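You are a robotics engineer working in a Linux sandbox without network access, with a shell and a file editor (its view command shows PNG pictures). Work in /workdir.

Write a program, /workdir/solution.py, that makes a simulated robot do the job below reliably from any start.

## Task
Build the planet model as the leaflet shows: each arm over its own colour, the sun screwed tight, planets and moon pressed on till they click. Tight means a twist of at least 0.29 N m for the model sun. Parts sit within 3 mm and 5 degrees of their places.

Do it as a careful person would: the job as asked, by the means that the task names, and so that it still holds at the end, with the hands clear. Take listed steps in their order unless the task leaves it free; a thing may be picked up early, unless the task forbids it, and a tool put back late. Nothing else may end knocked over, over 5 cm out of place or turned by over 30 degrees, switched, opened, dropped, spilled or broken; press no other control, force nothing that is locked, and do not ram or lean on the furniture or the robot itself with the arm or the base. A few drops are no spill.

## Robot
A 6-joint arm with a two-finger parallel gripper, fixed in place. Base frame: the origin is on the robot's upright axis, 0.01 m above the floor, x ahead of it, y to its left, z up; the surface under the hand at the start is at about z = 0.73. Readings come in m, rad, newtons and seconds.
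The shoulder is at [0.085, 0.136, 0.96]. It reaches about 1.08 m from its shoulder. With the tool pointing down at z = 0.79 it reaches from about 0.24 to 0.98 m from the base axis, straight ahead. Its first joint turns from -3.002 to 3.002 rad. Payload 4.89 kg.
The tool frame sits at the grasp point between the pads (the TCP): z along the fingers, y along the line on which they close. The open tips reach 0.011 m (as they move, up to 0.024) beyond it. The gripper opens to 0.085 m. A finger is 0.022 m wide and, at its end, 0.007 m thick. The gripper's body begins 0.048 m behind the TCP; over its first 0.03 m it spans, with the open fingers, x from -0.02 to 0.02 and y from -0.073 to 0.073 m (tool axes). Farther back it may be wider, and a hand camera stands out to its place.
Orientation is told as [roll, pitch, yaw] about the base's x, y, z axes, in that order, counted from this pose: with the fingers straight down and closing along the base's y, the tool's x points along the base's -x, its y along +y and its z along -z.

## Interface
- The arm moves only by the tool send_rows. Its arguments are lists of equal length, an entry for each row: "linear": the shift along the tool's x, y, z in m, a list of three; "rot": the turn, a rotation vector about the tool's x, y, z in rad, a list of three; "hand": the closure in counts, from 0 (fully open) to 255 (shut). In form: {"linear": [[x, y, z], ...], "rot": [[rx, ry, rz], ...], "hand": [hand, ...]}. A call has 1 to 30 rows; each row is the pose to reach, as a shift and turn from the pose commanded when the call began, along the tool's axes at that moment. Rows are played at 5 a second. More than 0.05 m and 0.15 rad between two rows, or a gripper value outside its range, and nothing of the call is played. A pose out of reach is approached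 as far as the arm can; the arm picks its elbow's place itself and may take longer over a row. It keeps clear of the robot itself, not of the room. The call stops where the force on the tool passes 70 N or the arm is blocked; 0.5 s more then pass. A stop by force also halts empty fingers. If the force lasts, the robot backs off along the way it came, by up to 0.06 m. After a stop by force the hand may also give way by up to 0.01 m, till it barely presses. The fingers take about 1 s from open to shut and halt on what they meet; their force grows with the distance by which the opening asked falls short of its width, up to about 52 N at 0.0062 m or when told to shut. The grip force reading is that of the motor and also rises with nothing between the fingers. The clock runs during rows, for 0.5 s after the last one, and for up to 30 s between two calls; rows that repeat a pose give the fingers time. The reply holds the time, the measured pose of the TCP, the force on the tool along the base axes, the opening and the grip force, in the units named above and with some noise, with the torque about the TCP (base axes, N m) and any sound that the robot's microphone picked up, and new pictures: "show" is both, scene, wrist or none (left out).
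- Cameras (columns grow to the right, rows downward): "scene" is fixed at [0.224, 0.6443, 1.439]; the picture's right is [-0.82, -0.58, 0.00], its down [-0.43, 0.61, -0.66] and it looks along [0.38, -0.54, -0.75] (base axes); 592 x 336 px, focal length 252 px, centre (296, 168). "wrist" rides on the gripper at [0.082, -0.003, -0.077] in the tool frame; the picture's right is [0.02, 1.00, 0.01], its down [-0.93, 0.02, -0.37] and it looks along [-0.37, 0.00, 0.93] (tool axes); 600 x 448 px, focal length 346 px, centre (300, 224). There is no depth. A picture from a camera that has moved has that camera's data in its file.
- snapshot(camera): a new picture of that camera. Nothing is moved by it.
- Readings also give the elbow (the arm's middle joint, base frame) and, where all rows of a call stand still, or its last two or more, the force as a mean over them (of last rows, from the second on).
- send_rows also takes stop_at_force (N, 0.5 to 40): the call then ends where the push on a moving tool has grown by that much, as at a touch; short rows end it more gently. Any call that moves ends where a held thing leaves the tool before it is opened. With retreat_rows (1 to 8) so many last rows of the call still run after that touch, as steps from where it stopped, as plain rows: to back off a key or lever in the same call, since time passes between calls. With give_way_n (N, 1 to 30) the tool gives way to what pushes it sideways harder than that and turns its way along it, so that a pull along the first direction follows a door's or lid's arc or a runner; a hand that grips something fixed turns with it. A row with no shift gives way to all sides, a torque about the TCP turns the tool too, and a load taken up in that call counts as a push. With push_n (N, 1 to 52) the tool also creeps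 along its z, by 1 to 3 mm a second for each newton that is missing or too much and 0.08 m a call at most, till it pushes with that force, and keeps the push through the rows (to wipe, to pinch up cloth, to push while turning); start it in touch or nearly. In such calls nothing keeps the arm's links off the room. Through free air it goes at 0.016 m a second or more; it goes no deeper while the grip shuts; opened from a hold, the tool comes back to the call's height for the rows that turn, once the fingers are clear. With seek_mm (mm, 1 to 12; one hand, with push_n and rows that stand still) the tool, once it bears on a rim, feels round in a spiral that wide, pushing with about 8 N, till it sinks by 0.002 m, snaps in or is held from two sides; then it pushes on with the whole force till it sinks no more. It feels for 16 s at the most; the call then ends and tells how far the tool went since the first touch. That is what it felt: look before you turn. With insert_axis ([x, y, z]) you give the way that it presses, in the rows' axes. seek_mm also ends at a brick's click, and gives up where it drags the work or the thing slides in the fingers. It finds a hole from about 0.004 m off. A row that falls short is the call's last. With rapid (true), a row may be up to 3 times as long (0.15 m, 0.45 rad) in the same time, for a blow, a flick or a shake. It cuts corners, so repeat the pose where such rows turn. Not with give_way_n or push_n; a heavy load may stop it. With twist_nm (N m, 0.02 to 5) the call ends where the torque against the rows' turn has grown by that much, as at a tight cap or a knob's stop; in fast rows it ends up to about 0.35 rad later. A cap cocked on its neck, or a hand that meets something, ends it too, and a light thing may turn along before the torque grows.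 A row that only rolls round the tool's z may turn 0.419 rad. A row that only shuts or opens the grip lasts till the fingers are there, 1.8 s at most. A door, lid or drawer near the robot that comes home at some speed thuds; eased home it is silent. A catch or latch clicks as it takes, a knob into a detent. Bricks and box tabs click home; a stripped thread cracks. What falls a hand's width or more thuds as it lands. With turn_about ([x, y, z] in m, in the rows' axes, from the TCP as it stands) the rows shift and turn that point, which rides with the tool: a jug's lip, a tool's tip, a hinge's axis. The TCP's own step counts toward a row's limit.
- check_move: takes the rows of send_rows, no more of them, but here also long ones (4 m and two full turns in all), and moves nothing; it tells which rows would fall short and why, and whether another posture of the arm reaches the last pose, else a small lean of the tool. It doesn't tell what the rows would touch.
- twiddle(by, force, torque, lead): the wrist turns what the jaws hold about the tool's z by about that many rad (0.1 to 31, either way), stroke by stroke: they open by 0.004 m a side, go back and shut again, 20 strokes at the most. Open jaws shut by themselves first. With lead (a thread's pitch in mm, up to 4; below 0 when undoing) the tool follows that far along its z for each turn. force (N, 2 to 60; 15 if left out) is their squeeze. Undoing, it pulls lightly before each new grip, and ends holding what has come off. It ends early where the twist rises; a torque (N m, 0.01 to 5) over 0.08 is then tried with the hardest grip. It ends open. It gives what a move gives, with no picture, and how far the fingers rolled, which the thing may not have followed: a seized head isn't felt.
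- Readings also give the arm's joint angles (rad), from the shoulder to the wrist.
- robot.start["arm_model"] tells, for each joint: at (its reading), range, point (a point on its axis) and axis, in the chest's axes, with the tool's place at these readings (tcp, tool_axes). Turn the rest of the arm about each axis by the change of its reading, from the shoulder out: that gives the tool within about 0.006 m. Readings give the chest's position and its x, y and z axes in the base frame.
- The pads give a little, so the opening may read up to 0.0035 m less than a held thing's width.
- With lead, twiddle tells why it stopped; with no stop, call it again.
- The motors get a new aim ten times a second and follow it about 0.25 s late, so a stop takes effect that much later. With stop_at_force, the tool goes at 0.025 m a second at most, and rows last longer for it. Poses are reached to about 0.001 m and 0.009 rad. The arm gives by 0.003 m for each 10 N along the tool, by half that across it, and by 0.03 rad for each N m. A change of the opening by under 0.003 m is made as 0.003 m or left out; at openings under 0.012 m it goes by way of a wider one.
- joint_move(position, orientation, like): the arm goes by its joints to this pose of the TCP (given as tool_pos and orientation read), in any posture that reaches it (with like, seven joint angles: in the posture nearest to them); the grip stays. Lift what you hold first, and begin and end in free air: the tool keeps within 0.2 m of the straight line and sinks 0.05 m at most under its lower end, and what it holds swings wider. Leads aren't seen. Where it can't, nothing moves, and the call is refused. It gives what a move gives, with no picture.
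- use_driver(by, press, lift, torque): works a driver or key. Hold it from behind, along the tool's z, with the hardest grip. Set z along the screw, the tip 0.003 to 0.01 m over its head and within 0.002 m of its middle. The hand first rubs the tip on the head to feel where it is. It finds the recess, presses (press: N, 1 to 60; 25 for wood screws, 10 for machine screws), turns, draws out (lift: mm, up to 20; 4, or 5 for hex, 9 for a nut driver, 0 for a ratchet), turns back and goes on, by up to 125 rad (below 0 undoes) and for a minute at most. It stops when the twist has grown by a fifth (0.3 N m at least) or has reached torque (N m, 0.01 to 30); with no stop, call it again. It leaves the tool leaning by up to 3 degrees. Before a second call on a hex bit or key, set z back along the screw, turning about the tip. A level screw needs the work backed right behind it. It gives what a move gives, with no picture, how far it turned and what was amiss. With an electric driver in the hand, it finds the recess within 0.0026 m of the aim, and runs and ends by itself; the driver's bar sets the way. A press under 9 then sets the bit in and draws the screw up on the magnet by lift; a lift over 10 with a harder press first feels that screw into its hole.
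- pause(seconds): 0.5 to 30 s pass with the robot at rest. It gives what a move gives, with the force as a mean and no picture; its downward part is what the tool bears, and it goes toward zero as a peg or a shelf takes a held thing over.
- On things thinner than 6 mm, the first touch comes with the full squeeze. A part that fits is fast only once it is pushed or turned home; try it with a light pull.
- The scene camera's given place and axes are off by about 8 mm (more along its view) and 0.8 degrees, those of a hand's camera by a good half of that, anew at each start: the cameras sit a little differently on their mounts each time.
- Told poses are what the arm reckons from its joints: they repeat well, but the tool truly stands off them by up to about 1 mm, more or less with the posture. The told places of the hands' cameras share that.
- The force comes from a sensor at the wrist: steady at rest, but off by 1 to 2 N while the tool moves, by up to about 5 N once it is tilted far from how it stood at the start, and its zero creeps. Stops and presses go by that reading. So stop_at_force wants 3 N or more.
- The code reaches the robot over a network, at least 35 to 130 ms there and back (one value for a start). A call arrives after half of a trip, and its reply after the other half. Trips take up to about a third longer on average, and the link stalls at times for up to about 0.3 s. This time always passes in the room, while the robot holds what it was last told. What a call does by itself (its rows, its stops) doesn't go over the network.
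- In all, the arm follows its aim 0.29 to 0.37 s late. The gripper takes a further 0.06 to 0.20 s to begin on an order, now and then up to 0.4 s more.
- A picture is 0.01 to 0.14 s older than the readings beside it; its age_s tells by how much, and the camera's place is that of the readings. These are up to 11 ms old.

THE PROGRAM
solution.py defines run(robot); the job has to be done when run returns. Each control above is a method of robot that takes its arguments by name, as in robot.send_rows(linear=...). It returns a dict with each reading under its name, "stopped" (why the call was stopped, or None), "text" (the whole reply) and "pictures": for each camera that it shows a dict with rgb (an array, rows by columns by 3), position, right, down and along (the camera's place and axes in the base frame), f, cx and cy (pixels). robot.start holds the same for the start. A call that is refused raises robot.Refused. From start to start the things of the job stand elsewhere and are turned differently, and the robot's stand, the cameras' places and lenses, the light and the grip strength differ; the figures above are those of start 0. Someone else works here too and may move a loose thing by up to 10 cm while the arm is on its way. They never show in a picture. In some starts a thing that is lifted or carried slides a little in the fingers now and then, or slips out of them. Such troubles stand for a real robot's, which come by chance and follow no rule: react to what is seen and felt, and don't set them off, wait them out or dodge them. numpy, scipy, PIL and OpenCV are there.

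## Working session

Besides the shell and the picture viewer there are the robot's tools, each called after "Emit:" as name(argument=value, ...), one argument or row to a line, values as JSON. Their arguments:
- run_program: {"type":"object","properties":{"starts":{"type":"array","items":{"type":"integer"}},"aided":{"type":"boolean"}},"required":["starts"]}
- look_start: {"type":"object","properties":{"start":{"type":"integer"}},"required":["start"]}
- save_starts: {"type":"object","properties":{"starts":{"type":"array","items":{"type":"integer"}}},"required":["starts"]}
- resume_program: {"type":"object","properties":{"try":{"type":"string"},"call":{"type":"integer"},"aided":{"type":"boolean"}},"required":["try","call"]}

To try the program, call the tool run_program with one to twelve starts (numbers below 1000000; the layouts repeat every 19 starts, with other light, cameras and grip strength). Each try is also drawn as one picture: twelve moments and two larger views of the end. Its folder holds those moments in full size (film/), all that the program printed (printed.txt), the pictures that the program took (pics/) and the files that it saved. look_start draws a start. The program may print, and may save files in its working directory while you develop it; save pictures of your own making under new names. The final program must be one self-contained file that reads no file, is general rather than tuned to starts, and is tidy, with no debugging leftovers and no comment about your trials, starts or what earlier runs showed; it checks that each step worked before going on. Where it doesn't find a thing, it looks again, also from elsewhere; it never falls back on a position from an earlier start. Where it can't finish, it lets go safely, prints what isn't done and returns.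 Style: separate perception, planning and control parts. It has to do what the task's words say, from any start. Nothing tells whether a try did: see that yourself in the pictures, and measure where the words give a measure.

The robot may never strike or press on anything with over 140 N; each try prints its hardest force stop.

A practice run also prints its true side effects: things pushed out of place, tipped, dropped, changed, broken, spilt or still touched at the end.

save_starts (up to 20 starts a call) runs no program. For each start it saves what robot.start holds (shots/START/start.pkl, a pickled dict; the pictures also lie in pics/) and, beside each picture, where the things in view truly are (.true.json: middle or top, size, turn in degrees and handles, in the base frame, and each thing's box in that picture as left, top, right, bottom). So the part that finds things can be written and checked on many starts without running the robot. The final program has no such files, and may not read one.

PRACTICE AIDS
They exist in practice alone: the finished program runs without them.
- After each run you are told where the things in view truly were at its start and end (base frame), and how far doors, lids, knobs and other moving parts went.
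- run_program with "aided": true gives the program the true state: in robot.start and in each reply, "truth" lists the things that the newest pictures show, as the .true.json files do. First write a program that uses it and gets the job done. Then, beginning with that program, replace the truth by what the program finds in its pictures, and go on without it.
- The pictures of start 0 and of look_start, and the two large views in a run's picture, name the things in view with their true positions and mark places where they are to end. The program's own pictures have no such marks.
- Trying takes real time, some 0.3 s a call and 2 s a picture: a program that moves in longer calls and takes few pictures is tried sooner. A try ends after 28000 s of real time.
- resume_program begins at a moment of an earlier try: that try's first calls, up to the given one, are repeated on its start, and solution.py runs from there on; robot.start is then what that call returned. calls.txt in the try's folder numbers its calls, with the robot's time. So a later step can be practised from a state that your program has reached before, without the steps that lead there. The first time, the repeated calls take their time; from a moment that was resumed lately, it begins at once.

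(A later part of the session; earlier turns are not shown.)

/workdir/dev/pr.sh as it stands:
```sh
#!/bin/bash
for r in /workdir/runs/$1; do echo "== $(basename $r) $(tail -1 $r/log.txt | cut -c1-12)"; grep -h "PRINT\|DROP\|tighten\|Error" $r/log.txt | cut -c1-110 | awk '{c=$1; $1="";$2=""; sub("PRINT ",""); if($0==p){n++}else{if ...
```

Emit:
run_program(
  starts=[75,69,80,81,82,83,84,85,86,87,88,89],
)

```text
start 75: the program ran to its end; ended at 1350 s after 630 calls; force stops 0; side effects: none; picture: runs/036_start75/film.png
truly, at the start (base frame, m): planet stand middle [0.701, 0.302, 0.832], turned 105.0 degrees; planet arm middle [0.849, 0.623, 0.77], turned -63.0 degrees; planet arm middle [0.729, 0.56, 0.77], turned 84.0 degrees; planet arm middle [0.773, 0.536, 0.77], turned 94.0 degrees; planet arm middle [0.67, 0.533, 0.77], turned -76.0 degrees; planet arm middle [0.619, 0.517, 0.77], turned 103.0 degrees; planet arm middle [0.641, -0.048, 0.77], turned 112.0 degrees; planet arm middle [0.54, 0.563, 0.77], turned 46.0 degrees; planet arm middle [0.57, 0.031, 0.77], turned 21.0 degrees; brass sleeve middle [0.527, 0.464, 0.764], turned -34.0 degrees; planet uranus middle [0.649, -0.216, 0.769], turned 66.0 degrees; planet saturn middle [0.568, -0.068, 0.771], turned -45.0 degrees; planet jupiter middle [0.547, 0.136, 0.775], turned 103.0 degrees; planet earth middle [0.907, 0.177, 0.757], turned -88.0 degrees; model sun middle [0.775, -0.046, 0.778], turned 73.0 degrees; planet kit board middle [0.711, 0.223, 0.757], turned -86.0 degrees
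truly, at the end (base frame, m): planet stand middle [0.701, 0.303, 0.832], turned 103.0 degrees; planet arm middle [0.654, 0.227, 0.795], turned -122.0 degrees; planet arm middle [0.634, 0.345, 0.807], turned 148.0 degrees; planet arm middle [0.768, 0.318, 0.819], turned 13.0 degrees; planet arm middle [0.646, 0.29, 0.831], turned -167.0 degrees; planet arm middle [0.712, 0.258, 0.843], turned -77.0 degrees; planet arm middle [0.705, 0.341, 0.855], turned 103.0 degrees; planet arm middle [0.725, 0.288, 0.867], turned -32.0 degrees; planet neptune middle [0.601, 0.143, 0.816], turned -61.0 degrees; planet saturn middle [0.845, 0.335, 0.843], turned -51.0 degrees; planet jupiter middle [0.581, 0.275, 0.858], turned 117.0 degrees; model sun middle [0.701, 0.303, 0.917], turned 33.0 degrees; planet kit board middle [0.711, 0.223, 0.757], turned -86.0 degrees

start 69: the program ran to its end; ended at 1413 s after 646 calls; force stops 0; side effects: none; picture: runs/036_start69/film.png
truly, at the start (base frame, m): planet stand middle [0.744, 0.237, 0.829], turned -84.0 degrees; planet arm middle [0.777, 0.546, 0.769], turned 94.0 degrees; planet arm middle [0.899, 0.54, 0.769], turned -88.0 degrees; planet arm middle [0.838, 0.534, 0.769], turned 98.0 degrees; planet arm middle [0.725, 0.563, 0.769], turned 87.0 degrees; planet arm middle [0.642, 0.62, 0.769], turned -3.0 degrees; planet arm middle [0.578, 0.157, 0.769], turned 120.0 degrees; planet arm middle [0.651, 0.525, 0.769], turned -59.0 degrees; planet arm middle [0.693, 0.098, 0.769], turned -115.0 degrees; brass sleeve middle [0.721, 0.428, 0.764], turned 45.0 degrees; planet neptune middle [0.859, -0.079, 0.768], turned 160.0 degrees; planet uranus middle [0.64, -0.166, 0.768], turned -14.0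 degrees; planet saturn middle [0.768, -0.163, 0.771], turned -129.0 degrees; planet jupiter middle [0.608, 0.309, 0.774], turned -155.0 degrees; planet mars middle [0.673, -0.117, 0.764], turned 146.0 degrees; planet earth middle [0.905, -0.15, 0.758], turned 180.0 degrees
truly, at the end (base frame, m): planet stand middle [0.75, 0.239, 0.829], turned -92.0 degrees; planet arm middle [0.813, 0.297, 0.794], turned 43.0 degrees; planet arm middle [0.802, 0.182, 0.805], turned -47.0 degrees; planet arm middle [0.684, 0.241, 0.817], turned 178.0 degrees; planet arm middle [0.804, 0.236, 0.828], turned -2.0 degrees; planet arm middle [0.751, 0.282, 0.84], turned 88.0 degrees; planet arm middle [0.737, 0.204, 0.851], turned -92.0 degrees; planet arm middle [0.732, 0.258, 0.863], turned 133.0 degrees; planet arm middle [0.736, 0.226, 0.874], turned -138.0 degrees; planet neptune middle [0.884, 0.362, 0.814], turned 143.0 degrees; planet uranus middle [0.86, 0.119, 0.826], turned 15.0 degrees; planet saturn middle [0.608, 0.244, 0.84], turned -127.0 degrees; planet jupiter middle [0.868, 0.234, 0.854], turned -158.0 degrees; planet mars middle [0.753, 0.336, 0.856], turned 143.0 degrees; planet earth middle [0.747, 0.158, 0.87], turned 162.0 degrees; planet venus middle [0.707, 0.285, 0.881], turned 145.0 degrees

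start 80: the program ran to its end; ended at 1365 s after 671 calls; force stops 0; side effects: none; picture: runs/036_start80/film.png
truly, at the start (base frame, m): planet stand middle [0.657, -0.242, 0.824], turned -148.0 degrees; planet arm middle [0.965, -0.096, 0.762], turned 47.0 degrees; planet arm middle [1.049, -0.126, 0.762], turned 59.0 degrees; planet arm middle [1.011, -0.111, 0.762], turned 49.0 degrees; planet arm middle [0.937, -0.046, 0.762], turned 47.0 degrees; planet arm middle [0.902, 0.051, 0.762], turned 152.0 degrees; planet arm middle [0.502, -0.439, 0.762], turned -97.0 degrees; planet arm middle [0.837, 0.025, 0.762], turned -174.0 degrees; planet arm middle [0.483, -0.325, 0.762], turned -166.0 degrees; brass sleeve middle [0.834, -0.115, 0.757], turned -43.0 degrees; planet neptune middle [0.636, -0.581, 0.761], turned -110.0 degrees; planet uranus middle [0.402, -0.641, 0.753], turned 97.0 degrees; planet saturn middle [0.541, -0.587, 0.764], turned -32.0 degrees; planet jupiter middle [0.629, -0.433, 0.767], turned 8.0 degrees; planet mars middle [0.401, -0.566, 0.758], turned 36.0 degrees; planet earth middle [0.741, -0.467, 0.76], turned 45.0 degrees
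truly, at the end (base frame, m): planet stand middle [0.659, -0.241, 0.824], turned -149.0 degrees; planet arm middle [0.744, -0.263, 0.788], turned -14.0 degrees; planet arm middle [0.639, -0.317, 0.8], turned -104.0 degrees; planet arm middle [0.624, -0.183, 0.811], turned 121.0 degrees; planet arm middle [0.688, -0.289, 0.823], turned -59.0 degrees; planet arm middle [0.697, -0.218, 0.835], turned 31.0 degrees; planet arm middle [0.622, -0.25, 0.847], turned -149.0 degrees; planet arm middle [0.666, -0.215, 0.858], turned 76.0 degrees; planet arm middle [0.64, -0.236, 0.87], turned 165.0 degrees; brass sleeve middle [0.659, -0.241, 0.876], turned -60.0 degrees; planet neptune middle [0.839, -0.287, 0.809], turned -109.0 degrees; planet uranus middle [0.618, -0.403, 0.821], turned 82.0 degrees; planet saturn middle [0.585, -0.116, 0.835], turned -31.0 degrees; planet jupiter middle [0.721, -0.346, 0.85], turned 9.0 degrees; planet mars middle [0.745, -0.19, 0.852], turned 37.0 degrees; planet earth middle [0.588, -0.283, 0.866], turned 106.0 degrees

start 81: the program ran to its end; ended at 1468 s after 680 calls; force stops 0; side effects: none; picture: runs/036_start81/film.png
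truly, at the start (base frame, m): planet stand middle [0.721, 0.19, 0.831], turned -86.0 degrees; planet arm middle [0.951, 0.483, 0.768], turned 16.0 degrees; planet arm middle [0.76, 0.478, 0.771], turned 92.0 degrees; planet arm middle [0.814, 0.44, 0.771], turned -91.0 degrees; planet arm middle [0.723, 0.466, 0.771], turned 86.0 degrees; planet arm middle [0.661, 0.504, 0.771], turned -121.0 degrees; planet arm middle [0.671, -0.002, 0.771], turned -78.0 degrees; planet arm middle [0.573, 0.485, 0.77], turned 62.0 degrees; planet arm middle [0.589, 0.095, 0.771], turned -50.0 degrees; brass sleeve middle [0.726, 0.335, 0.765], turned -19.0 degrees; planet saturn middle [0.793, -0.132, 0.772], turned 78.0 degrees; planet jupiter middle [0.602, 0.182, 0.775], turned 132.0 degrees; planet earth middle [0.903, 0.084, 0.759], turned -160.0 degrees; model moon middle [0.913, 0.247, 0.755], turned -73.0 degrees; model sun middle [0.671, -0.258, 0.779], turned -175.0 degrees
truly, at the end (base frame, m): planet stand middle [0.722, 0.189, 0.831], turned -87.0 degrees; planet arm middle [0.78, 0.253, 0.796], turned 48.0 degrees; planet arm middle [0.78, 0.137, 0.807], turned -42.0 degrees; planet arm middle [0.655, 0.185, 0.819], turned -177.0 degrees; planet arm middle [0.777, 0.192, 0.83], turned 3.0 degrees; planet arm middle [0.72, 0.233, 0.842], turned 93.0 degrees; planet arm middle [0.713, 0.153, 0.854], turned -87.0 degrees; planet arm middle [0.702, 0.207, 0.865], turned 138.0 degrees; planet arm middle [0.709, 0.174, 0.877], turned -132.0 degrees; brass sleeve middle [0.722, 0.189, 0.883], turned 3.0 degrees; planet neptune middle [0.844, 0.326, 0.816], turned -5.0 degrees; planet saturn middle [0.579, 0.18, 0.842], turned 81.0 degrees; planet jupiter middle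 [0.842, 0.196, 0.857], turned 46.0 degrees; planet mars middle [0.717, 0.287, 0.859], turned -146.0 degrees; planet earth middle [0.727, 0.108, 0.872], turned -157.0 degrees; planet venus middle [0.675, 0.232, 0.883], turned 77.0 degrees

start 82: the program ran to its end; ended at 1401 s after 668 calls; force stops 0; side effects: none; picture: runs/036_start82/film.png
truly, at the start (base frame, m): planet stand middle [0.452, 0.582, 0.816], turned 35.0 degrees; planet arm middle [0.354, 0.845, 0.754], turned -49.0 degrees; planet arm middle [0.32, 0.818, 0.754], turned 125.0 degrees; planet arm middle [0.296, 0.763, 0.754], turned 128.0 degrees; planet arm middle [0.224, 0.75, 0.754], turned -44.0 degrees; planet arm middle [0.207, 0.68, 0.754], turned 102.0 degrees; planet arm middle [0.585, 0.294, 0.754], turned -104.0 degrees; planet arm middle [0.16, 0.627, 0.754], turned 136.0 degrees; planet arm middle [0.344, 0.462, 0.754], turned -158.0 degrees; planet neptune middle [0.911, 0.224, 0.743], turned -115.0 degrees; planet uranus middle [0.754, 0.26, 0.754], turned 7.0 degrees; planet saturn middle [0.83, 0.345, 0.764], turned 70.0 degrees; planet jupiter middle [0.413, 0.417, 0.759], turned -15.0 degrees; planet mars middle [0.595, 0.203, 0.749], turned -24.0 degrees; planet earth middle [0.69, 0.539, 0.752], turned 75.0 degrees; planet venus middle [0.799, 0.41, 0.751], turned 55.0 degrees
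truly, at the end (base frame, m): planet stand middle [0.45, 0.584, 0.816], turned 34.0 degrees; planet arm middle [0.364, 0.601, 0.78], turned 169.0 degrees; planet arm middle [0.466, 0.661, 0.792], turned 79.0 degrees; planet arm middle [0.488, 0.527, 0.803], turned -56.0 degrees; planet arm middle [0.419, 0.63, 0.815], turned 124.0 degrees; planet arm middle [0.413, 0.558, 0.827], turned -146.0 degrees; planet arm middle [0.487, 0.595, 0.839], turned 34.0 degrees; planet arm middle [0.445, 0.557, 0.85], turned -101.0 degrees; planet arm middle [0.47, 0.58, 0.862], turned -11.0 degrees; brass sleeve middle [0.451, 0.584, 0.869], turned -146.0 degrees; planet neptune middle [0.267, 0.62, 0.8], turned -106.0 degrees; planet uranus middle [0.483, 0.748, 0.813], turned 12.0 degrees; planet saturn middle [0.532, 0.463, 0.827], turned 75.0 degrees; planet jupiter middle [0.382, 0.685, 0.842], turned -11.0 degrees; planet mars middle [0.368, 0.527, 0.844], turned 40.0 degrees; planet earth middle [0.519, 0.63, 0.858], turned 94.0 degrees

start 83: the program ran to its end; ended at 1299 s after 613 calls; force stops 0; side effects: none; picture: runs/036_start83/film.png
truly, at the start (base frame, m): planet stand middle [0.605, 0.225, 0.821], turned 126.0 degrees; planet arm middle [0.873, 0.541, 0.761], turned -111.0 degrees; planet arm middle [0.758, 0.517, 0.764], turned -81.0 degrees; planet arm middle [0.709, 0.476, 0.764], turned -81.0 degrees; planet arm middle [0.653, 0.509, 0.764], turned -83.0 degrees; planet arm middle [0.605, 0.51, 0.764], turned 95.0 degrees; planet arm middle [0.623, -0.06, 0.764], turned -57.0 degrees; planet arm middle [0.548, 0.554, 0.764], turned 28.0 degrees; planet arm middle [0.553, 0.005, 0.764], turned 89.0 degrees; brass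 sleeve middle [0.538, 0.38, 0.759], turned 62.0 degrees; planet neptune middle [0.8, -0.082, 0.762], turned 1.0 degrees; planet uranus middle [0.714, -0.241, 0.755], turned 12.0 degrees; planet saturn middle [0.839, -0.217, 0.757], turned -47.0 degrees; planet jupiter middle [0.595, 0.054, 0.768], turned -126.0 degrees; planet mars middle [0.622, -0.239, 0.751], turned -46.0 degrees; planet earth middle [0.809, 0.272, 0.761], turned -133.0 degrees
truly, at the end (base frame, m): planet stand middle [0.606, 0.224, 0.821], turned 124.0 degrees; planet arm middle [0.59, 0.143, 0.788], turned -101.0 degrees; planet arm middle [0.533, 0.239, 0.799], turned 169.0 degrees; planet arm middle [0.659, 0.26, 0.81], turned 34.0 degrees; planet arm middle [0.562, 0.195, 0.821], turned -146.0 degrees; planet arm middle [0.63, 0.189, 0.832], turned -56.0 degrees; planet arm middle [0.596, 0.259, 0.843], turned 123.0 degrees; planet arm middle [0.631, 0.219, 0.854], turned -12.0 degrees; planet arm middle [0.61, 0.243, 0.865], turned 78.0 degrees; brass sleeve middle [0.606, 0.224, 0.871], turned 34.0 degrees; planet neptune middle [0.573, 0.052, 0.807], turned 50.0 degrees; planet uranus middle [0.452, 0.254, 0.819], turned 17.0 degrees; planet saturn middle [0.72, 0.301, 0.832], turned -43.0 degrees; planet jupiter middle [0.511, 0.16, 0.846], turned -32.0 degrees; planet earth middle [0.563, 0.289, 0.861], turned -69.0 degrees; model sun middle [0.606, 0.224, 0.901], turned 92.0 degrees

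start 84: the program ran to its end; ended at 1512 s after 703 calls; force stops 0; side effects: none; picture: runs/036_start84/film.png
truly, at the start (base frame, m): planet stand middle [0.633, 0.088, 0.831], turned 98.0 degrees; planet arm middle [0.801, 0.338, 0.771], turned 89.0 degrees; planet arm middle [0.705, 0.41, 0.771], turned 88.0 degrees; planet arm middle [0.757, 0.427, 0.771], turned -105.0 degrees; planet arm middle [0.666, 0.422, 0.771], turned 79.0 degrees; planet arm middle [0.589, 0.39, 0.771], turned 79.0 degrees; planet arm middle [0.56, -0.137, 0.771], turned 109.0 degrees; planet arm middle [0.547, 0.448, 0.771], turned 111.0 degrees; planet arm middle [0.631, -0.091, 0.771], turned -158.0 degrees; brass sleeve middle [0.523, 0.221, 0.766], turned 126.0 degrees; planet neptune middle [0.8, -0.179, 0.77], turned -37.0 degrees; planet uranus middle [0.498, -0.186, 0.771], turned 133.0 degrees; planet saturn middle [0.766, -0.288, 0.772], turned 6.0 degrees; planet jupiter middle [0.579, -0.052, 0.776], turned 177.0 degrees; planet mars middle [0.659, -0.194, 0.767], turned 106.0 degrees; planet earth middle [0.835, -0.114, 0.76], turned 101.0 degrees
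truly, at the end (base frame, m): planet stand middle [0.635, 0.09, 0.831], turned 99.0 degrees; planet arm middle [0.584, 0.021, 0.796], turned -126.0 degrees; planet arm middle [0.573, 0.136, 0.808], turned 144.0 degrees; planet arm middle [0.7, 0.1, 0.819], turned 9.0 degrees; planet arm middle [0.581, 0.082, 0.831], turned -171.0 degrees; planet arm middle [0.641, 0.046, 0.842], turned -81.0 degrees; planet arm middle [0.641, 0.127, 0.854], turned 98.0 degrees; planet arm middle [0.656, 0.074, 0.865], turned -36.0 degrees; planet arm middle [0.646, 0.105, 0.877], turned 54.0 degrees; brass sleeve middle [0.635, 0.09, 0.883], turned 98.0 degrees; planet neptune middle [0.527, -0.057, 0.816], turned -44.0 degrees; planet uranus middle [0.504, 0.187, 0.828], turned 126.0 degrees; planet saturn middle [0.775, 0.111, 0.842], turned 24.0 degrees; planet jupiter middle [0.517, 0.072, 0.857], turned 171.0 degrees; planet mars middle [0.649, -0.007, 0.859], turned 130.0 degrees; planet earth middle [0.623, 0.17, 0.872], turned -130.0 degrees

start 85: the program ran to its end; ended at 1338 s after 615 calls; force stops 0; side effects: none; picture: runs/036_start85/film.png
truly, at the start (base frame, m): planet stand middle [0.669, 0.156, 0.815], turned -118.0 degrees; planet arm middle [0.863, 0.484, 0.756], turned 102.0 degrees; planet arm middle [0.773, 0.497, 0.756], turned 79.0 degrees; planet arm middle [0.824, 0.501, 0.756], turned 94.0 degrees; planet arm middle [0.71, 0.495, 0.756], turned 100.0 degrees; planet arm middle [0.588, 0.592, 0.756], turned -141.0 degrees; planet arm middle [0.661, -0.035, 0.756], turned -66.0 degrees; planet arm middle [0.63, 0.482, 0.756], turned -3.0 degrees; planet arm middle [0.601, -0.062, 0.756], turned 126.0 degrees;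 brass sleeve middle [0.688, 0.343, 0.75], turned -71.0 degrees; planet neptune middle [0.814, -0.115, 0.753], turned -66.0 degrees; planet uranus middle [0.653, -0.222, 0.755], turned -28.0 degrees; planet saturn middle [0.833, -0.236, 0.749], turned -168.0 degrees; planet jupiter middle [0.738, 0.008, 0.76], turned -148.0 degrees; planet mars middle [0.773, -0.088, 0.751], turned -50.0 degrees; planet earth middle [0.947, -0.097, 0.744], turned -75.0 degrees
truly, at the end (base frame, m): planet stand middle [0.668, 0.155, 0.815], turned -123.0 degrees; planet arm middle [0.752, 0.174, 0.78], turned 12.0 degrees; planet arm middle [0.684, 0.081, 0.792], turned -78.0 degrees; planet arm middle [0.613, 0.191, 0.803], turned 148.0 degrees; planet arm middle [0.714, 0.126, 0.815], turned -32.0 degrees; planet arm middle [0.691, 0.192, 0.826], turned 58.0 degrees; planet arm middle [0.64, 0.132, 0.838], turned -123.0 degrees; planet arm middle [0.663, 0.182, 0.849], turned 102.0 degrees; planet arm middle [0.649, 0.151, 0.86], turned -168.0 degrees; planet neptune middle [0.845, 0.195, 0.8], turned -75.0 degrees; planet uranus middle [0.703, -0.003, 0.812], turned -30.0 degrees; planet saturn middle [0.549, 0.231, 0.826], turned -169.0 degrees; planet jupiter middle [0.768, 0.092, 0.841], turned -60.0 degrees; planet mars middle [0.72, 0.238, 0.843], turned -83.0 degrees; planet earth middle [0.625, 0.088, 0.856], turned -152.0 degrees; planet venus middle [0.655, 0.217, 0.867], turned 37.0 degrees

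start 86: the program ran to its end; ended at 1303 s after 602 calls; force stops 0; side effects: none; picture: runs/036_start86/film.png
truly, at the start (base frame, m): planet stand middle [0.593, 0.198, 0.811], turned 141.0 degrees; planet arm middle [0.871, 0.519, 0.753], turned 63.0 degrees; planet arm middle [0.73, 0.441, 0.753], turned 87.0 degrees; planet arm middle [0.789, 0.426, 0.753], turned 106.0 degrees; planet arm middle [0.637, 0.528, 0.753], turned -174.0 degrees; planet arm middle [0.639, 0.444, 0.753], turned 166.0 degrees; planet arm middle [0.677, 0.007, 0.753], turned 14.0 degrees; planet arm middle [0.552, 0.456, 0.753], turned 41.0 degrees; planet arm middle [0.552, -0.08, 0.753], turned -9.0 degrees; brass sleeve middle [0.51, 0.349, 0.739], turned 171.0 degrees; planet neptune middle [0.744, -0.271, 0.752], turned -94.0 degrees; planet uranus middle [0.786, -0.27, 0.752], turned -79.0 degrees; planet saturn middle [0.66, -0.309, 0.745], turned -71.0 degrees; planet jupiter middle [0.557, 0.007, 0.757], turned -120.0 degrees; planet earth middle [0.755, 0.116, 0.75], turned 81.0 degrees; planet venus middle [0.659, -0.189, 0.75], turned -35.0 degrees
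truly, at the end (base frame, m): planet stand middle [0.592, 0.2, 0.811], turned 138.0 degrees; planet arm middle [0.597, 0.116, 0.777], turned -87.0 degrees; planet arm middle [0.518, 0.196, 0.788], turned -177.0 degrees; planet arm middle [0.635, 0.248, 0.799], turned 48.0 degrees; planet arm middle [0.557, 0.16, 0.811], turned -132.0 degrees; planet arm middle [0.625, 0.171, 0.822], turned -42.0 degrees; planet arm middle [0.574, 0.231, 0.833], turned 138.0 degrees; planet arm middle [0.619, 0.201, 0.844], turned 3.0 degrees; planet arm middle [0.591, 0.218, 0.855], turned 93.0 degrees; brass sleeve middle [0.592, 0.199, 0.861], turned 138.0 degrees; planet neptune middle [0.603, 0.022, 0.797], turned -90.0 degrees; planet uranus middle [0.434, 0.191, 0.808], turned -76.0 degrees; planet saturn middle [0.685, 0.303, 0.822], turned -74.0 degrees; planet jupiter middle [0.515, 0.113, 0.836], turned -88.0 degrees; planet mars middle [0.664, 0.136, 0.838], turned -46.0 degrees; planet earth middle [0.534, 0.252, 0.851], turned 24.0 degrees

start 87: the program ran to its end; ended at 1487 s after 684 calls; force stops 0; side effects: none; picture: runs/036_start87/film.png
truly, at the start (base frame, m): planet stand middle [0.667, 0.239, 0.815], turned -42.0 degrees; planet arm middle [0.826, 0.572, 0.755], turned -72.0 degrees; planet arm middle [0.698, 0.529, 0.755], turned 86.0 degrees; planet arm middle [0.756, 0.541, 0.755], turned 87.0 degrees; planet arm middle [0.646, 0.522, 0.755], turned 93.0 degrees; planet arm middle [0.576, 0.521, 0.755], turned -93.0 degrees; planet arm middle [0.611, -0.026, 0.755], turned -144.0 degrees; planet arm middle [0.466, 0.538, 0.746], turned 88.0 degrees; planet arm middle [0.549, 0.032, 0.755], turned 106.0 degrees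; brass sleeve middle [0.515, 0.362, 0.749], turned 163.0 degrees; planet neptune middle [0.768, -0.127, 0.754], turned 5.0 degrees; planet uranus middle [0.738, -0.178, 0.754], turned -50.0 degrees; planet saturn middle [0.591, -0.117, 0.757], turned 111.0 degrees; planet jupiter middle [0.641, 0.082, 0.759], turned -2.0 degrees; planet mars middle [0.783, -0.183, 0.75], turned -123.0 degrees; planet earth middle [0.826, 0.331, 0.752], turned 97.0 degrees
truly, at the end (base frame, m): planet stand middle [0.667, 0.239, 0.815], turned -42.0 degrees; planet arm middle [0.663, 0.326, 0.78], turned 93.0 degrees; planet arm middle [0.744, 0.242, 0.791], turned 3.0 degrees; planet arm middle [0.621, 0.189, 0.803], turned -132.0 degrees; planet arm middle [0.704, 0.279, 0.815], turned 48.0 degrees; planet arm middle [0.634, 0.269, 0.826], turned 138.0 degrees; planet arm middle [0.685, 0.206, 0.838], turned -43.0 degrees; planet arm middle [0.64, 0.238, 0.849], turned -178.0 degrees; planet arm middle [0.667, 0.219, 0.861], turned -88.0 degrees; brass sleeve middle [0.667, 0.239, 0.867], turned 137.0 degrees; planet uranus middle [0.831, 0.246, 0.812], turned -47.0 degrees; planet saturn middle [0.57, 0.133, 0.826], turned 113.0 degrees; planet mars middle [0.594, 0.305, 0.843], turned -116.0 degrees; planet earth middle [0.726, 0.183, 0.857], turned 159.0 degrees; planet venus middle [0.603, 0.236, 0.868], turned 93.0 degrees; planet mercury middle [0.669, 0.19, 0.877], turned 32.0 degrees

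start 88: the program ran to its end; ended at 1191 s after 561 calls; force stops 0; side effects: none; picture: runs/036_start88/film.png
truly, at the start (base frame, m): planet stand middle [0.744, 0.237, 0.829], turned -84.0 degrees; planet arm middle [0.777, 0.546, 0.769], turned 94.0 degrees; planet arm middle [0.899, 0.54, 0.769], turned -88.0 degrees; planet arm middle [0.838, 0.534, 0.769], turned 98.0 degrees; planet arm middle [0.725, 0.563, 0.769], turned 87.0 degrees; planet arm middle [0.642, 0.62, 0.769], turned -3.0 degrees; planet arm middle [0.578, 0.157, 0.769], turned 120.0 degrees; planet arm middle [0.651, 0.525, 0.769], turned -59.0 degrees; planet arm middle [0.693, 0.098, 0.769], turned -115.0 degrees; brass sleeve middle [0.721, 0.428, 0.764], turned 45.0 degrees; planet neptune middle [0.859, -0.079, 0.768], turned 160.0 degrees; planet uranus middle [0.64, -0.166, 0.768], turned -14.0 degrees; planet saturn middle [0.768, -0.163, 0.771], turned -129.0 degrees; planet jupiter middle [0.608, 0.309, 0.774], turned -155.0 degrees; planet mars middle [0.673, -0.117, 0.764], turned 146.0 degrees; planet earth middle [0.905, -0.15, 0.758], turned 180.0 degrees
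truly, at the end (base frame, m): planet stand middle [0.744, 0.237, 0.829], turned -85.0 degrees; planet arm middle [0.8, 0.302, 0.794], turned 49.0 degrees; planet arm middle [0.802, 0.187, 0.805], turned -40.0 degrees; planet arm middle [0.678, 0.232, 0.817], turned -176.0 degrees; planet arm middle [0.798, 0.241, 0.828], turned 5.0 degrees; planet arm middle [0.74, 0.281, 0.84], turned 95.0 degrees; planet arm middle [0.735, 0.201, 0.851], turned -86.0 degrees; planet arm middle [0.723, 0.255, 0.863], turned 139.0 degrees; planet arm middle [0.731, 0.222, 0.874], turned -131.0 degrees; brass sleeve middle [0.744, 0.237, 0.88], turned 4.0 degrees; planet neptune middle [0.862, 0.375, 0.814], turned 165.0 degrees; planet uranus middle [0.867, 0.131, 0.826], turned -9.0 degrees; planet saturn middle [0.602, 0.226, 0.84], turned -125.0 degrees; planet jupiter middle [0.862, 0.246, 0.854], turned -152.0 degrees; planet mars middle [0.736, 0.334, 0.856], turned 150.0 degrees; planet earth middle [0.75, 0.157, 0.87], turned 169.0 degrees

start 89: the program ran to its end; ended at 1872 s after 910 calls; force stops 0; side effects: none; picture: runs/036_start89/film.png
truly, at the start (base frame, m): planet stand middle [0.661, 0.143, 0.82], turned 85.0 degrees; planet arm middle [0.835, 0.379, 0.761], turned 72.0 degrees; planet arm middle [0.964, 0.381, 0.761], turned 82.0 degrees; planet arm middle [0.901, 0.382, 0.761], turned 74.0 degrees; planet arm middle [0.8, 0.399, 0.761], turned -102.0 degrees; planet arm middle [0.747, 0.401, 0.761], turned 92.0 degrees; planet arm middle [0.802, -0.033, 0.761], turned -3.0 degrees; planet arm middle [0.661, 0.408, 0.761], turned -104.0 degrees; planet arm middle [0.614, -0.028, 0.761], turned 62.0 degrees; brass sleeve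 middle [0.681, 0.289, 0.756], turned -43.0 degrees; planet neptune middle [0.605, -0.234, 0.76], turned -126.0 degrees; planet uranus middle [0.824, -0.28, 0.76], turned -103.0 degrees; planet saturn middle [0.844, -0.348, 0.754], turned 163.0 degrees; planet jupiter middle [0.604, -0.124, 0.766], turned 150.0 degrees; planet earth middle [0.92, 0.071, 0.758], turned -73.0 degrees; model sun middle [0.718, -0.348, 0.761], turned -2.0 degrees
truly, at the end (base frame, m): planet stand middle [0.661, 0.143, 0.82], turned 85.0 degrees; planet arm middle [0.835, 0.379, 0.761], turned 72.0 degrees; planet arm middle [0.964, 0.381, 0.761], turned 82.0 degrees; planet arm middle [0.901, 0.382, 0.761], turned 74.0 degrees; planet arm middle [0.8, 0.399, 0.761], turned -102.0 degrees; planet arm middle [0.747, 0.401, 0.761], turned 92.0 degrees; planet arm middle [0.802, -0.033, 0.761], turned -3.0 degrees; planet arm middle [0.661, 0.408, 0.761], turned -104.0 degrees; planet arm middle [0.614, -0.028, 0.761], turned 62.0 degrees; brass sleeve middle [0.681, 0.289, 0.756], turned -43.0 degrees; planet neptune middle [0.605, -0.234, 0.76], turned -126.0 degrees; planet uranus middle [0.824, -0.28, 0.76], turned -103.0 degrees; planet saturn middle [0.844, -0.348, 0.754], turned 163.0 degrees; planet jupiter middle [0.604, -0.124, 0.766], turned 150.0 degrees; planet mars middle [0.777, -0.356, 0.748], turned 73.0 degrees; planet venus middle [0.791, -0.225, 0.758], turned -166.0 degrees
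```

```bash
cd /workdir; dev/pr.sh '036*' | cut -c1-400; grep -v "     \. " runs/036_start89/log.txt | grep -v route | cut -c1-220 | head -70
```

```text
== 036_start69  646 1412.8 
399 tighten () -> 0.35; 520 moon: it has been moved; 646 The model is built, with the sun tightened to 0.35 N m.
== 036_start75  630 1350.5 
336 tighten () -> 0.13; 346 tighten () -> 0.41; 630 The model is built, with the sun tightened to 0.41 N m.
== 036_start80  671 1365.2 
318 tighten () -> 0.46; 480 Uranus: its hole doesn't find the pin; 671 The model is built, with the sun tightened to 0.46 N m.
== 036_start81  680 1468.0 
358 tighten () -> 0.44; 680 The model is built, with the sun tightened to 0.44 N m.
== 036_start82  668 1400.7 
212 yellow arm: it slipped out of the fingers; 411 tighten () -> 0.39; 668 The model is built, with the sun tightened to 0.39 N m.
== 036_start83  613 1299.1 
362 tighten () -> 0.44; 613 The model is built, with the sun tightened to 0.44 N m.
== 036_start84  703 1512.1 
333 tighten () -> 0.39; 553 Mercury: its hole doesn't find the pin; 703 The model is built, with the sun tightened to 0.39 N m.
== 036_start85  615 1338.0 
360 tighten () -> 0.35; 615 The model is built, with the sun tightened to 0.35 N m.
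== 036_start86  602 1302.8 
352 tighten () -> 0.49; 602 The model is built, with the sun tightened to 0.49 N m.
== 036_start87  684 1486.8 
388 tighten () -> 0.04; 413 tighten () -> 0.06; 434 tighten () -> 0.42; 684 The model is built, with the sun tightened to 0.42 N m.
== 036_start88  561 1191.3 
330 tighten () -> 0.42; 561 The model is built, with the sun tightened to 0.42 N m.
== 036_start89  910 1871.6 
293 blue arm: it is nowhere to be seen x6; 910 Not done: fitting blue arm, fitting teal arm, fitting brown arm, fitting orange arm, fitting
   3    5.6 sight_stand (v3 <674.0 156.0 745.0 y40.0 t0.0>) -> <655.0 141.8 745.0 y40.4 t0.1>  
   5    8.6 sight_stand (v5 <655.0 141.8 745.0 y40.4 t0.1>) -> <655.3 139.2 745.0 y40.5 t0.4>  
   7   13.5 sight_stand (v7 <655.0 141.8 745.0 y40.4 t0.1>) -> <658.9 148.7 745.0 y40.5 t0.4>  
   9   17.9 sight_stand (v9 <655.0 141.8 745.0 y40.4 t0.1>) -> <665.1 147.6 745.0 y40.5 t0.4>  
  11   24.4 sight_stand (v11 <655.0 141.8 745.0 y40.4 t0.1>) -> <655.3 144.3 745.0 y40.4 t0.5>  
  13   29.3 sight_stand (v13 <655.0 141.8 745.0 y40.4 t0.1>) -> <662.3 137.8 745.0 y40.6 t0.3>  
  15   33.8 sight_stand (v15 <655.0 141.8 745.0 y40.4 t0.1>) -> <666.6 142.0 745.0 y40.5 t0.4>  
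  15   33.8 calibrate ((v3 v5 v7 v9 v11 v13 v15) (<655.0 141.8 745.0 y40.4 t0.1> <655.3 139.2 745.0 y40.5 t0.4> <658.9 148.7 745.0 y40.5 t0.4> <665.1 147.6 745.0 y40.5 t0.4> <655.3 144.3 745.0 y40.4 t0.5> <662.3 137.8 74
  15   33.8 read_sectors ((v3 v5 v7 v9 v11 v13 v15) <661.2 143.3 747.4 y40.2 t0.0>) -> {blue arm:4, teal arm:2, brown arm:7, orange arm:3, red arm:5, green arm:1, yellow arm:6, grey arm:0}  
  51  107.0 refine_board (<813.2 202.8 747.4 y-96.0 t0.0> (v3 v5 v7 v9 v11 v13 v15 v17 v19 v21 v23 v25 v27 v29 v31 v33 v35 v37 v39 v41 v43 v45 v47 v49 v51)) -> <782.3 96.6 747.4 y84.0 t0.0> 1.1s 
  51  107.0 find_leaflet ((v3 v5 v7 v9 v11 v13 v15 v17 v19 v21 v23 v25 v27 v29 v31 v33 v35 v37 v39 v41 v43 v45 v47 v49 v51) <782.3 96.6 747.4 y84.0 t0.0>) -> None 4.7s 
  51  107.0 locate ((blue arm teal arm brown arm orange arm red arm green arm yellow arm grey arm sleeve sun Jupiter Saturn Uranus Neptune moon Mercury Venus Earth Mars) (v3 v5 v7 v9 v11 v13 v15 v17 v19 v21 v23 v25 v27 v
  51  107.0 locate ((blue arm sun Saturn Uranus Mars) (v3 v5 v7 v9 v11 v13 v15 v17 v19 v21 v23 v25 v27 v29 v31 v33 v35 v37 v39 v41 v43 v45 v47 v49 v51) <782.3 96.6 747.4 y84.0 t0.0> [1042] None 0.3 () () () ()) -> {} 14.
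  97  215.2 locate ((blue arm teal arm brown arm orange arm red arm green arm yellow arm grey arm sleeve sun Jupiter Saturn Uranus Neptune moon Mercury Venus Earth Mars) (v53 v55 v59 v61 v63 v65 v67 v69 v71 v73 v75 v77 v
 159  339.6 locate ((blue arm teal arm brown arm orange arm red arm green arm yellow arm grey arm sleeve sun Jupiter Saturn Uranus Neptune moon Mercury Venus Earth Mars) (v99 v103 v107 v109 v111 v113 v115 v117 v119 v121 
 165  365.1 locate ((blue arm moon) (v161 v163 v165) <782.3 96.6 747.4 y84.0 t0.0> [1069] [ 0.9215 -0.1064  0.7578] 0.15 ((moon <921.5 -106.4 757.8 y0.0 t0.0>)) () () ()) -> {moon:<920.1 -107.5 755.2 y0.0 t0.0>} 1.2s 
 165  365.1 refresh ( moon (v161 v163 v165) [ 0.9215 -0.1064  0.7578]) -> None 1.2s 
 165  365.1 identify ( moon (v161 v163 v165)) -> True  0.41
 165  365.1 orient_ball (moon <920.2 -107.5 755.3 y0.0 t0.0> (v161 v163 v165) <782.3 96.6 747.4 y84.0 t0.0> True) -> (<920.2 -107.5 755.3 y0.0 t0.0> None)  
 165  365.1 inspect ( moon) -> <920.2 -107.5 755.3 y0.0 t0.0> 1.5s 
 165  365.1 grasp ( grey arm T1 0 [430]) -> (<0.0 0.0 28.0 y-60.0 t180.0> 0.02797 0.03997 [0. 0. 1.]) 5.8s 
 165  365.1 > install ( blue arm)
 167  378.2 track_stand (<661.2 143.3 747.4 y40.2 t0.0> v167) -> None  
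 169  381.5 track_stand (<661.2 143.3 747.4 y40.2 t0.0> v169) -> <661.3 143.3 747.4 y40.2 t0.0>  
 169  381.5 shows_mounted (blue arm <661.3 143.3 772.0 y-139.8 t0.0> 0.05683 v167) -> False  
 171  386.1 track_stand (<661.3 143.3 747.4 y40.2 t0.0> v171) -> None  
 173  389.0 track_stand (<661.3 143.3 747.4 y40.2 t0.0> v173) -> <661.3 143.2 747.4 y40.2 t0.0>  
 173  389.0 shows_mounted (blue arm <661.3 143.2 772.0 y-139.8 t0.0> 0.05683 v171) -> False  
 175  392.5 track_stand (<661.3 143.2 747.4 y40.2 t0.0> v175) -> None  
 177  395.8 track_stand (<661.3 143.2 747.4 y40.2 t0.0> v177) -> <661.4 143.1 747.4 y40.2 t0.0>  
 177  395.8 shows_mounted (blue arm <661.4 143.1 772.0 y-139.8 t0.0> 0.05683 v175) -> False  
 183  409.4 locate_on_peg (blue arm <661.4 143.1 772.0 y-139.8 t0.0> 0.1208 (v179 v181 v183)) -> None 1.6s 
 231  492.3 locate ((blue arm teal arm brown arm orange arm red arm green arm yellow arm grey arm sleeve sun Jupiter Saturn Uranus Neptune moon Mercury Venus Earth Mars) (v185 v187 v189 v191 v193 v195 v197 v199 v201 v203
 293  602.9 locate ((blue arm teal arm brown arm orange arm red arm green arm yellow arm grey arm sleeve sun Jupiter Saturn Uranus Neptune moon Mercury Venus Earth Mars) (v233 v237 v241 v243 v245 v247 v249 v251 v253 v255
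 293  602.9 PRINT blue arm: it is nowhere to be seen
 293  602.9 > install ( blue arm)
 297  625.2 track_stand (<661.4 143.1 747.4 y40.2 t0.0> v297) -> <660.7 143.6 747.4 y40.2 t0.0>  
 297  625.2 shows_mounted (blue arm <660.7 143.6 772.0 y-139.8 t0.0> 0.05683 v297) -> False  
 299  629.1 track_stand (<660.7 143.6 747.4 y40.2 t0.0> v299) -> <660.8 143.3 747.4 y40.2 t0.0>  
 299  629.1 shows_mounted (blue arm <660.8 143.3 772.0 y-139.8 t0.0> 0.05683 v299) -> False  
 301  633.5 track_stand (<660.8 143.3 747.4 y40.2 t0.0> v301) -> <660.5 143.5 747.4 y40.2 t0.0>  
 301  633.5 shows_mounted (blue arm <660.5 143.5 772.0 y-139.8 t0.0> 0.05683 v301) -> False  
 308  648.0 locate_on_peg (blue arm <660.5 143.5 772.0 y-139.8 t0.0> 0.1208 (v304 v306 v308)) -> None 1.6s 
 354  725.5 locate ((blue arm teal arm brown arm orange arm red arm green arm yellow arm grey arm sleeve sun Jupiter Saturn Uranus Neptune moon Mercury Venus Earth Mars) (v310 v312 v316 v318 v320 v322 v324 v326 v328 v330
 416  852.3 locate ((blue arm teal arm brown arm orange arm red arm green arm yellow arm grey arm sleeve sun Jupiter Saturn Uranus Neptune moon Mercury Venus Earth Mars) (v356 v360 v364 v366 v368 v370 v372 v374 v376 v378
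 416  852.3 PRINT blue arm: it is nowhere to be seen
 416  852.3 > install ( blue arm)
 420  875.8 track_stand (<660.5 143.5 747.4 y40.2 t0.0> v420) -> <660.9 143.3 747.4 y40.2 t0.0>  
 420  875.8 shows_mounted (blue arm <660.9 143.3 772.0 y-139.8 t0.0> 0.05683 v420) -> False  
 422  879.8 track_stand (<660.9 143.3 747.4 y40.2 t0.0> v422) -> <661.0 143.2 747.4 y40.2 t0.0>  
 422  879.8 shows_mounted (blue arm <661.0 143.2 772.0 y-139.8 t0.0> 0.05683 v422) -> False  
 424  884.3 track_stand (<661.0 143.2 747.4 y40.2 t0.0> v424) -> <660.5 143.4 747.4 y40.2 t0.0>  
 424  884.3 shows_mounted (blue arm <660.5 143.4 772.0 y-139.8 t0.0> 0.05683 v424) -> False  
 431  900.4 locate_on_peg (blue arm <660.5 143.4 772.0 y-139.8 t0.0> 0.1208 (v427 v429 v431)) -> None 1.7s 
 477  980.3 locate ((blue arm teal arm brown arm orange arm red arm green arm yellow arm grey arm sleeve sun Jupiter Saturn Uranus Neptune moon Mercury Venus Earth Mars) (v433 v435 v439 v441 v443 v445 v447 v449 v451 v453
 539 1102.2 locate ((blue arm teal arm brown arm orange arm red arm green arm yellow arm grey arm sleeve sun Jupiter Saturn Uranus Neptune moon Mercury Venus Earth Mars) (v479 v483 v487 v489 v491 v493 v495 v497 v499 v501
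 539 1102.2 PRINT blue arm: it is nowhere to be seen
 539 1102.2 > install ( blue arm)
 543 1128.0 track_stand (<660.5 143.4 747.4 y40.2 t0.0> v543) -> <660.6 143.3 747.4 y40.2 t0.0>  
 543 1128.0 shows_mounted (blue arm <660.6 143.3 772.0 y-139.8 t0.0> 0.05683 v543) -> False  
 545 1132.0 track_stand (<660.6 143.3 747.4 y40.2 t0.0> v545) -> <661.0 143.1 747.4 y40.2 t0.0>  
 545 1132.0 shows_mounted (blue arm <661.0 143.1 772.0 y-139.8 t0.0> 0.05683 v545) -> False  
 547 1136.4 track_stand (<661.0 143.1 747.4 y40.2 t0.0> v547) -> <660.6 143.5 747.4 y40.2 t0.0>  
 547 1136.4 shows_mounted (blue arm <660.6 143.5 772.0 y-139.8 t0.0> 0.05683 v547) -> False  
 554 1150.9 locate_on_peg (blue arm <660.6 143.5 772.0 y-139.8 t0.0> 0.1208 (v550 v552 v554)) -> None 1.7s 
 600 1228.9 locate ((blue arm teal arm brown arm orange arm red arm green arm yellow arm grey arm sleeve sun Jupiter Saturn Uranus Neptune moon Mercury Venus Earth Mars) (v556 v558 v562 v564 v566 v568 v570 v572 v574 v576
 662 1349.8 locate ((blue arm teal arm brown arm orange arm red arm green arm yellow arm grey arm sleeve sun Jupiter Saturn Uranus Neptune moon Mercury Venus Earth Mars) (v602 v606 v610 v612 v614 v616 v618 v620 v622 v624
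 662 1349.8 PRINT blue arm: it is nowhere to be seen
 662 1349.8 > install ( blue arm)
 666 1373.6 track_stand (<660.6 143.5 747.4 y40.2 t0.0> v666) -> <660.8 143.3 747.4 y40.2 t0.0>  
```

```bash
cd /workdir; grep -A22 "^def find_board" src/p3*.py; cat dev/t_brd.py; for r in runs/03[0-6]_*; do grep -m1 -h "refine_board" $r/log.txt 2>/dev/null | sed -E 's/\(v[0-9].*\)\) ->/->/' | sed "s#^#$(basename $r) #"; done | cut -c1-150 | awk '{print $1,$5,$6,$8,$10,$11,$12,$14}' | sort -t t -k3 -n | column -c 200
```

```text
def find_board(views, stand):
    """The pose of the white board's top, from views that show the stand on it."""
    cell = 0.005
    grid = level_grid(stand.p, 0.7, cell)
    votes = np.zeros(grid.shape[:2], "f4")
    for view in views:
        around = view.colours(stand(circle([0, 0, 0], STAND_RADIUS + 0.035, 90)[:, :3]))
        if np.isfinite(around).mean() > 0.5:
            ratio = np.log((view.colours(grid) + 0.01) / (np.nanmedian(around, 0) + 0.01))
            tint = norm(ratio - ratio.mean(-1, keepdims=True))
            votes += np.nan_to_num(np.clip((0.11 - tint) / 0.05, -1, 1))
    votes, n, best = np.clip(votes, -1, 1), len(grid) // 2, (-np.inf, None)
    inner = tuple(int(2 * round(h * stand.scale / cell) + 1) for h in BOARD_HALF)
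    for degrees in range(180):
        turned = cv2.warpAffine(votes, cv2.getRotationMatrix2D((n, n), degrees, 1), votes.shape)
        score = (2 * cv2.boxFilter(turned, -1, inner, normalize=False)
                 - cv2.boxFilter(turned, -1, (inner[0] + 12, inner[1] + 12), normalize=False))
        _, top, _, (column, row) = cv2.minMaxLoc(score[n - 30:n + 31, n - 24:n + 25])
        if top > best[0]:
            axes = turn(UP * np.radians(degrees))
            best = top, Pose(stand.p + axes @ [column - 24, row - 30, 0] * cell, axes, stand.scale)
    return max((best[1], best[1].turned(UP * np.pi)), key=lambda board: board.R[:, 1] @ board.p)

from lib import *
ims=[]
for s in sys.argv[1:]:
    rn,c=s.split(':'); run=R(rn)[0]; sc,pl=state(run,int(c))
    for n,c,a,r,T in events(run,'orient_ball',call=int(c)):
        k,P,V,b,_=a; print(fp(b),b.local(P.p),BOARD_HALF)
        for v in V[:3]:
            im=v.c['rgb'][:,:,::-1].copy()
            for u in v.project(b(np.vstack([polygon(BOARD_CORNERS,200)[:,:3],BOARD_CORNERS,PEGS]))):
                if abs(u).max()<2000: cv2.circle(im,tuple(u.round().astype(int).tolist()),1,(0,0,255),-1)
            ims.append(im)
mont(ims,3,'/workdir/tmp/m.png',.85)bash: column: command not found
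```

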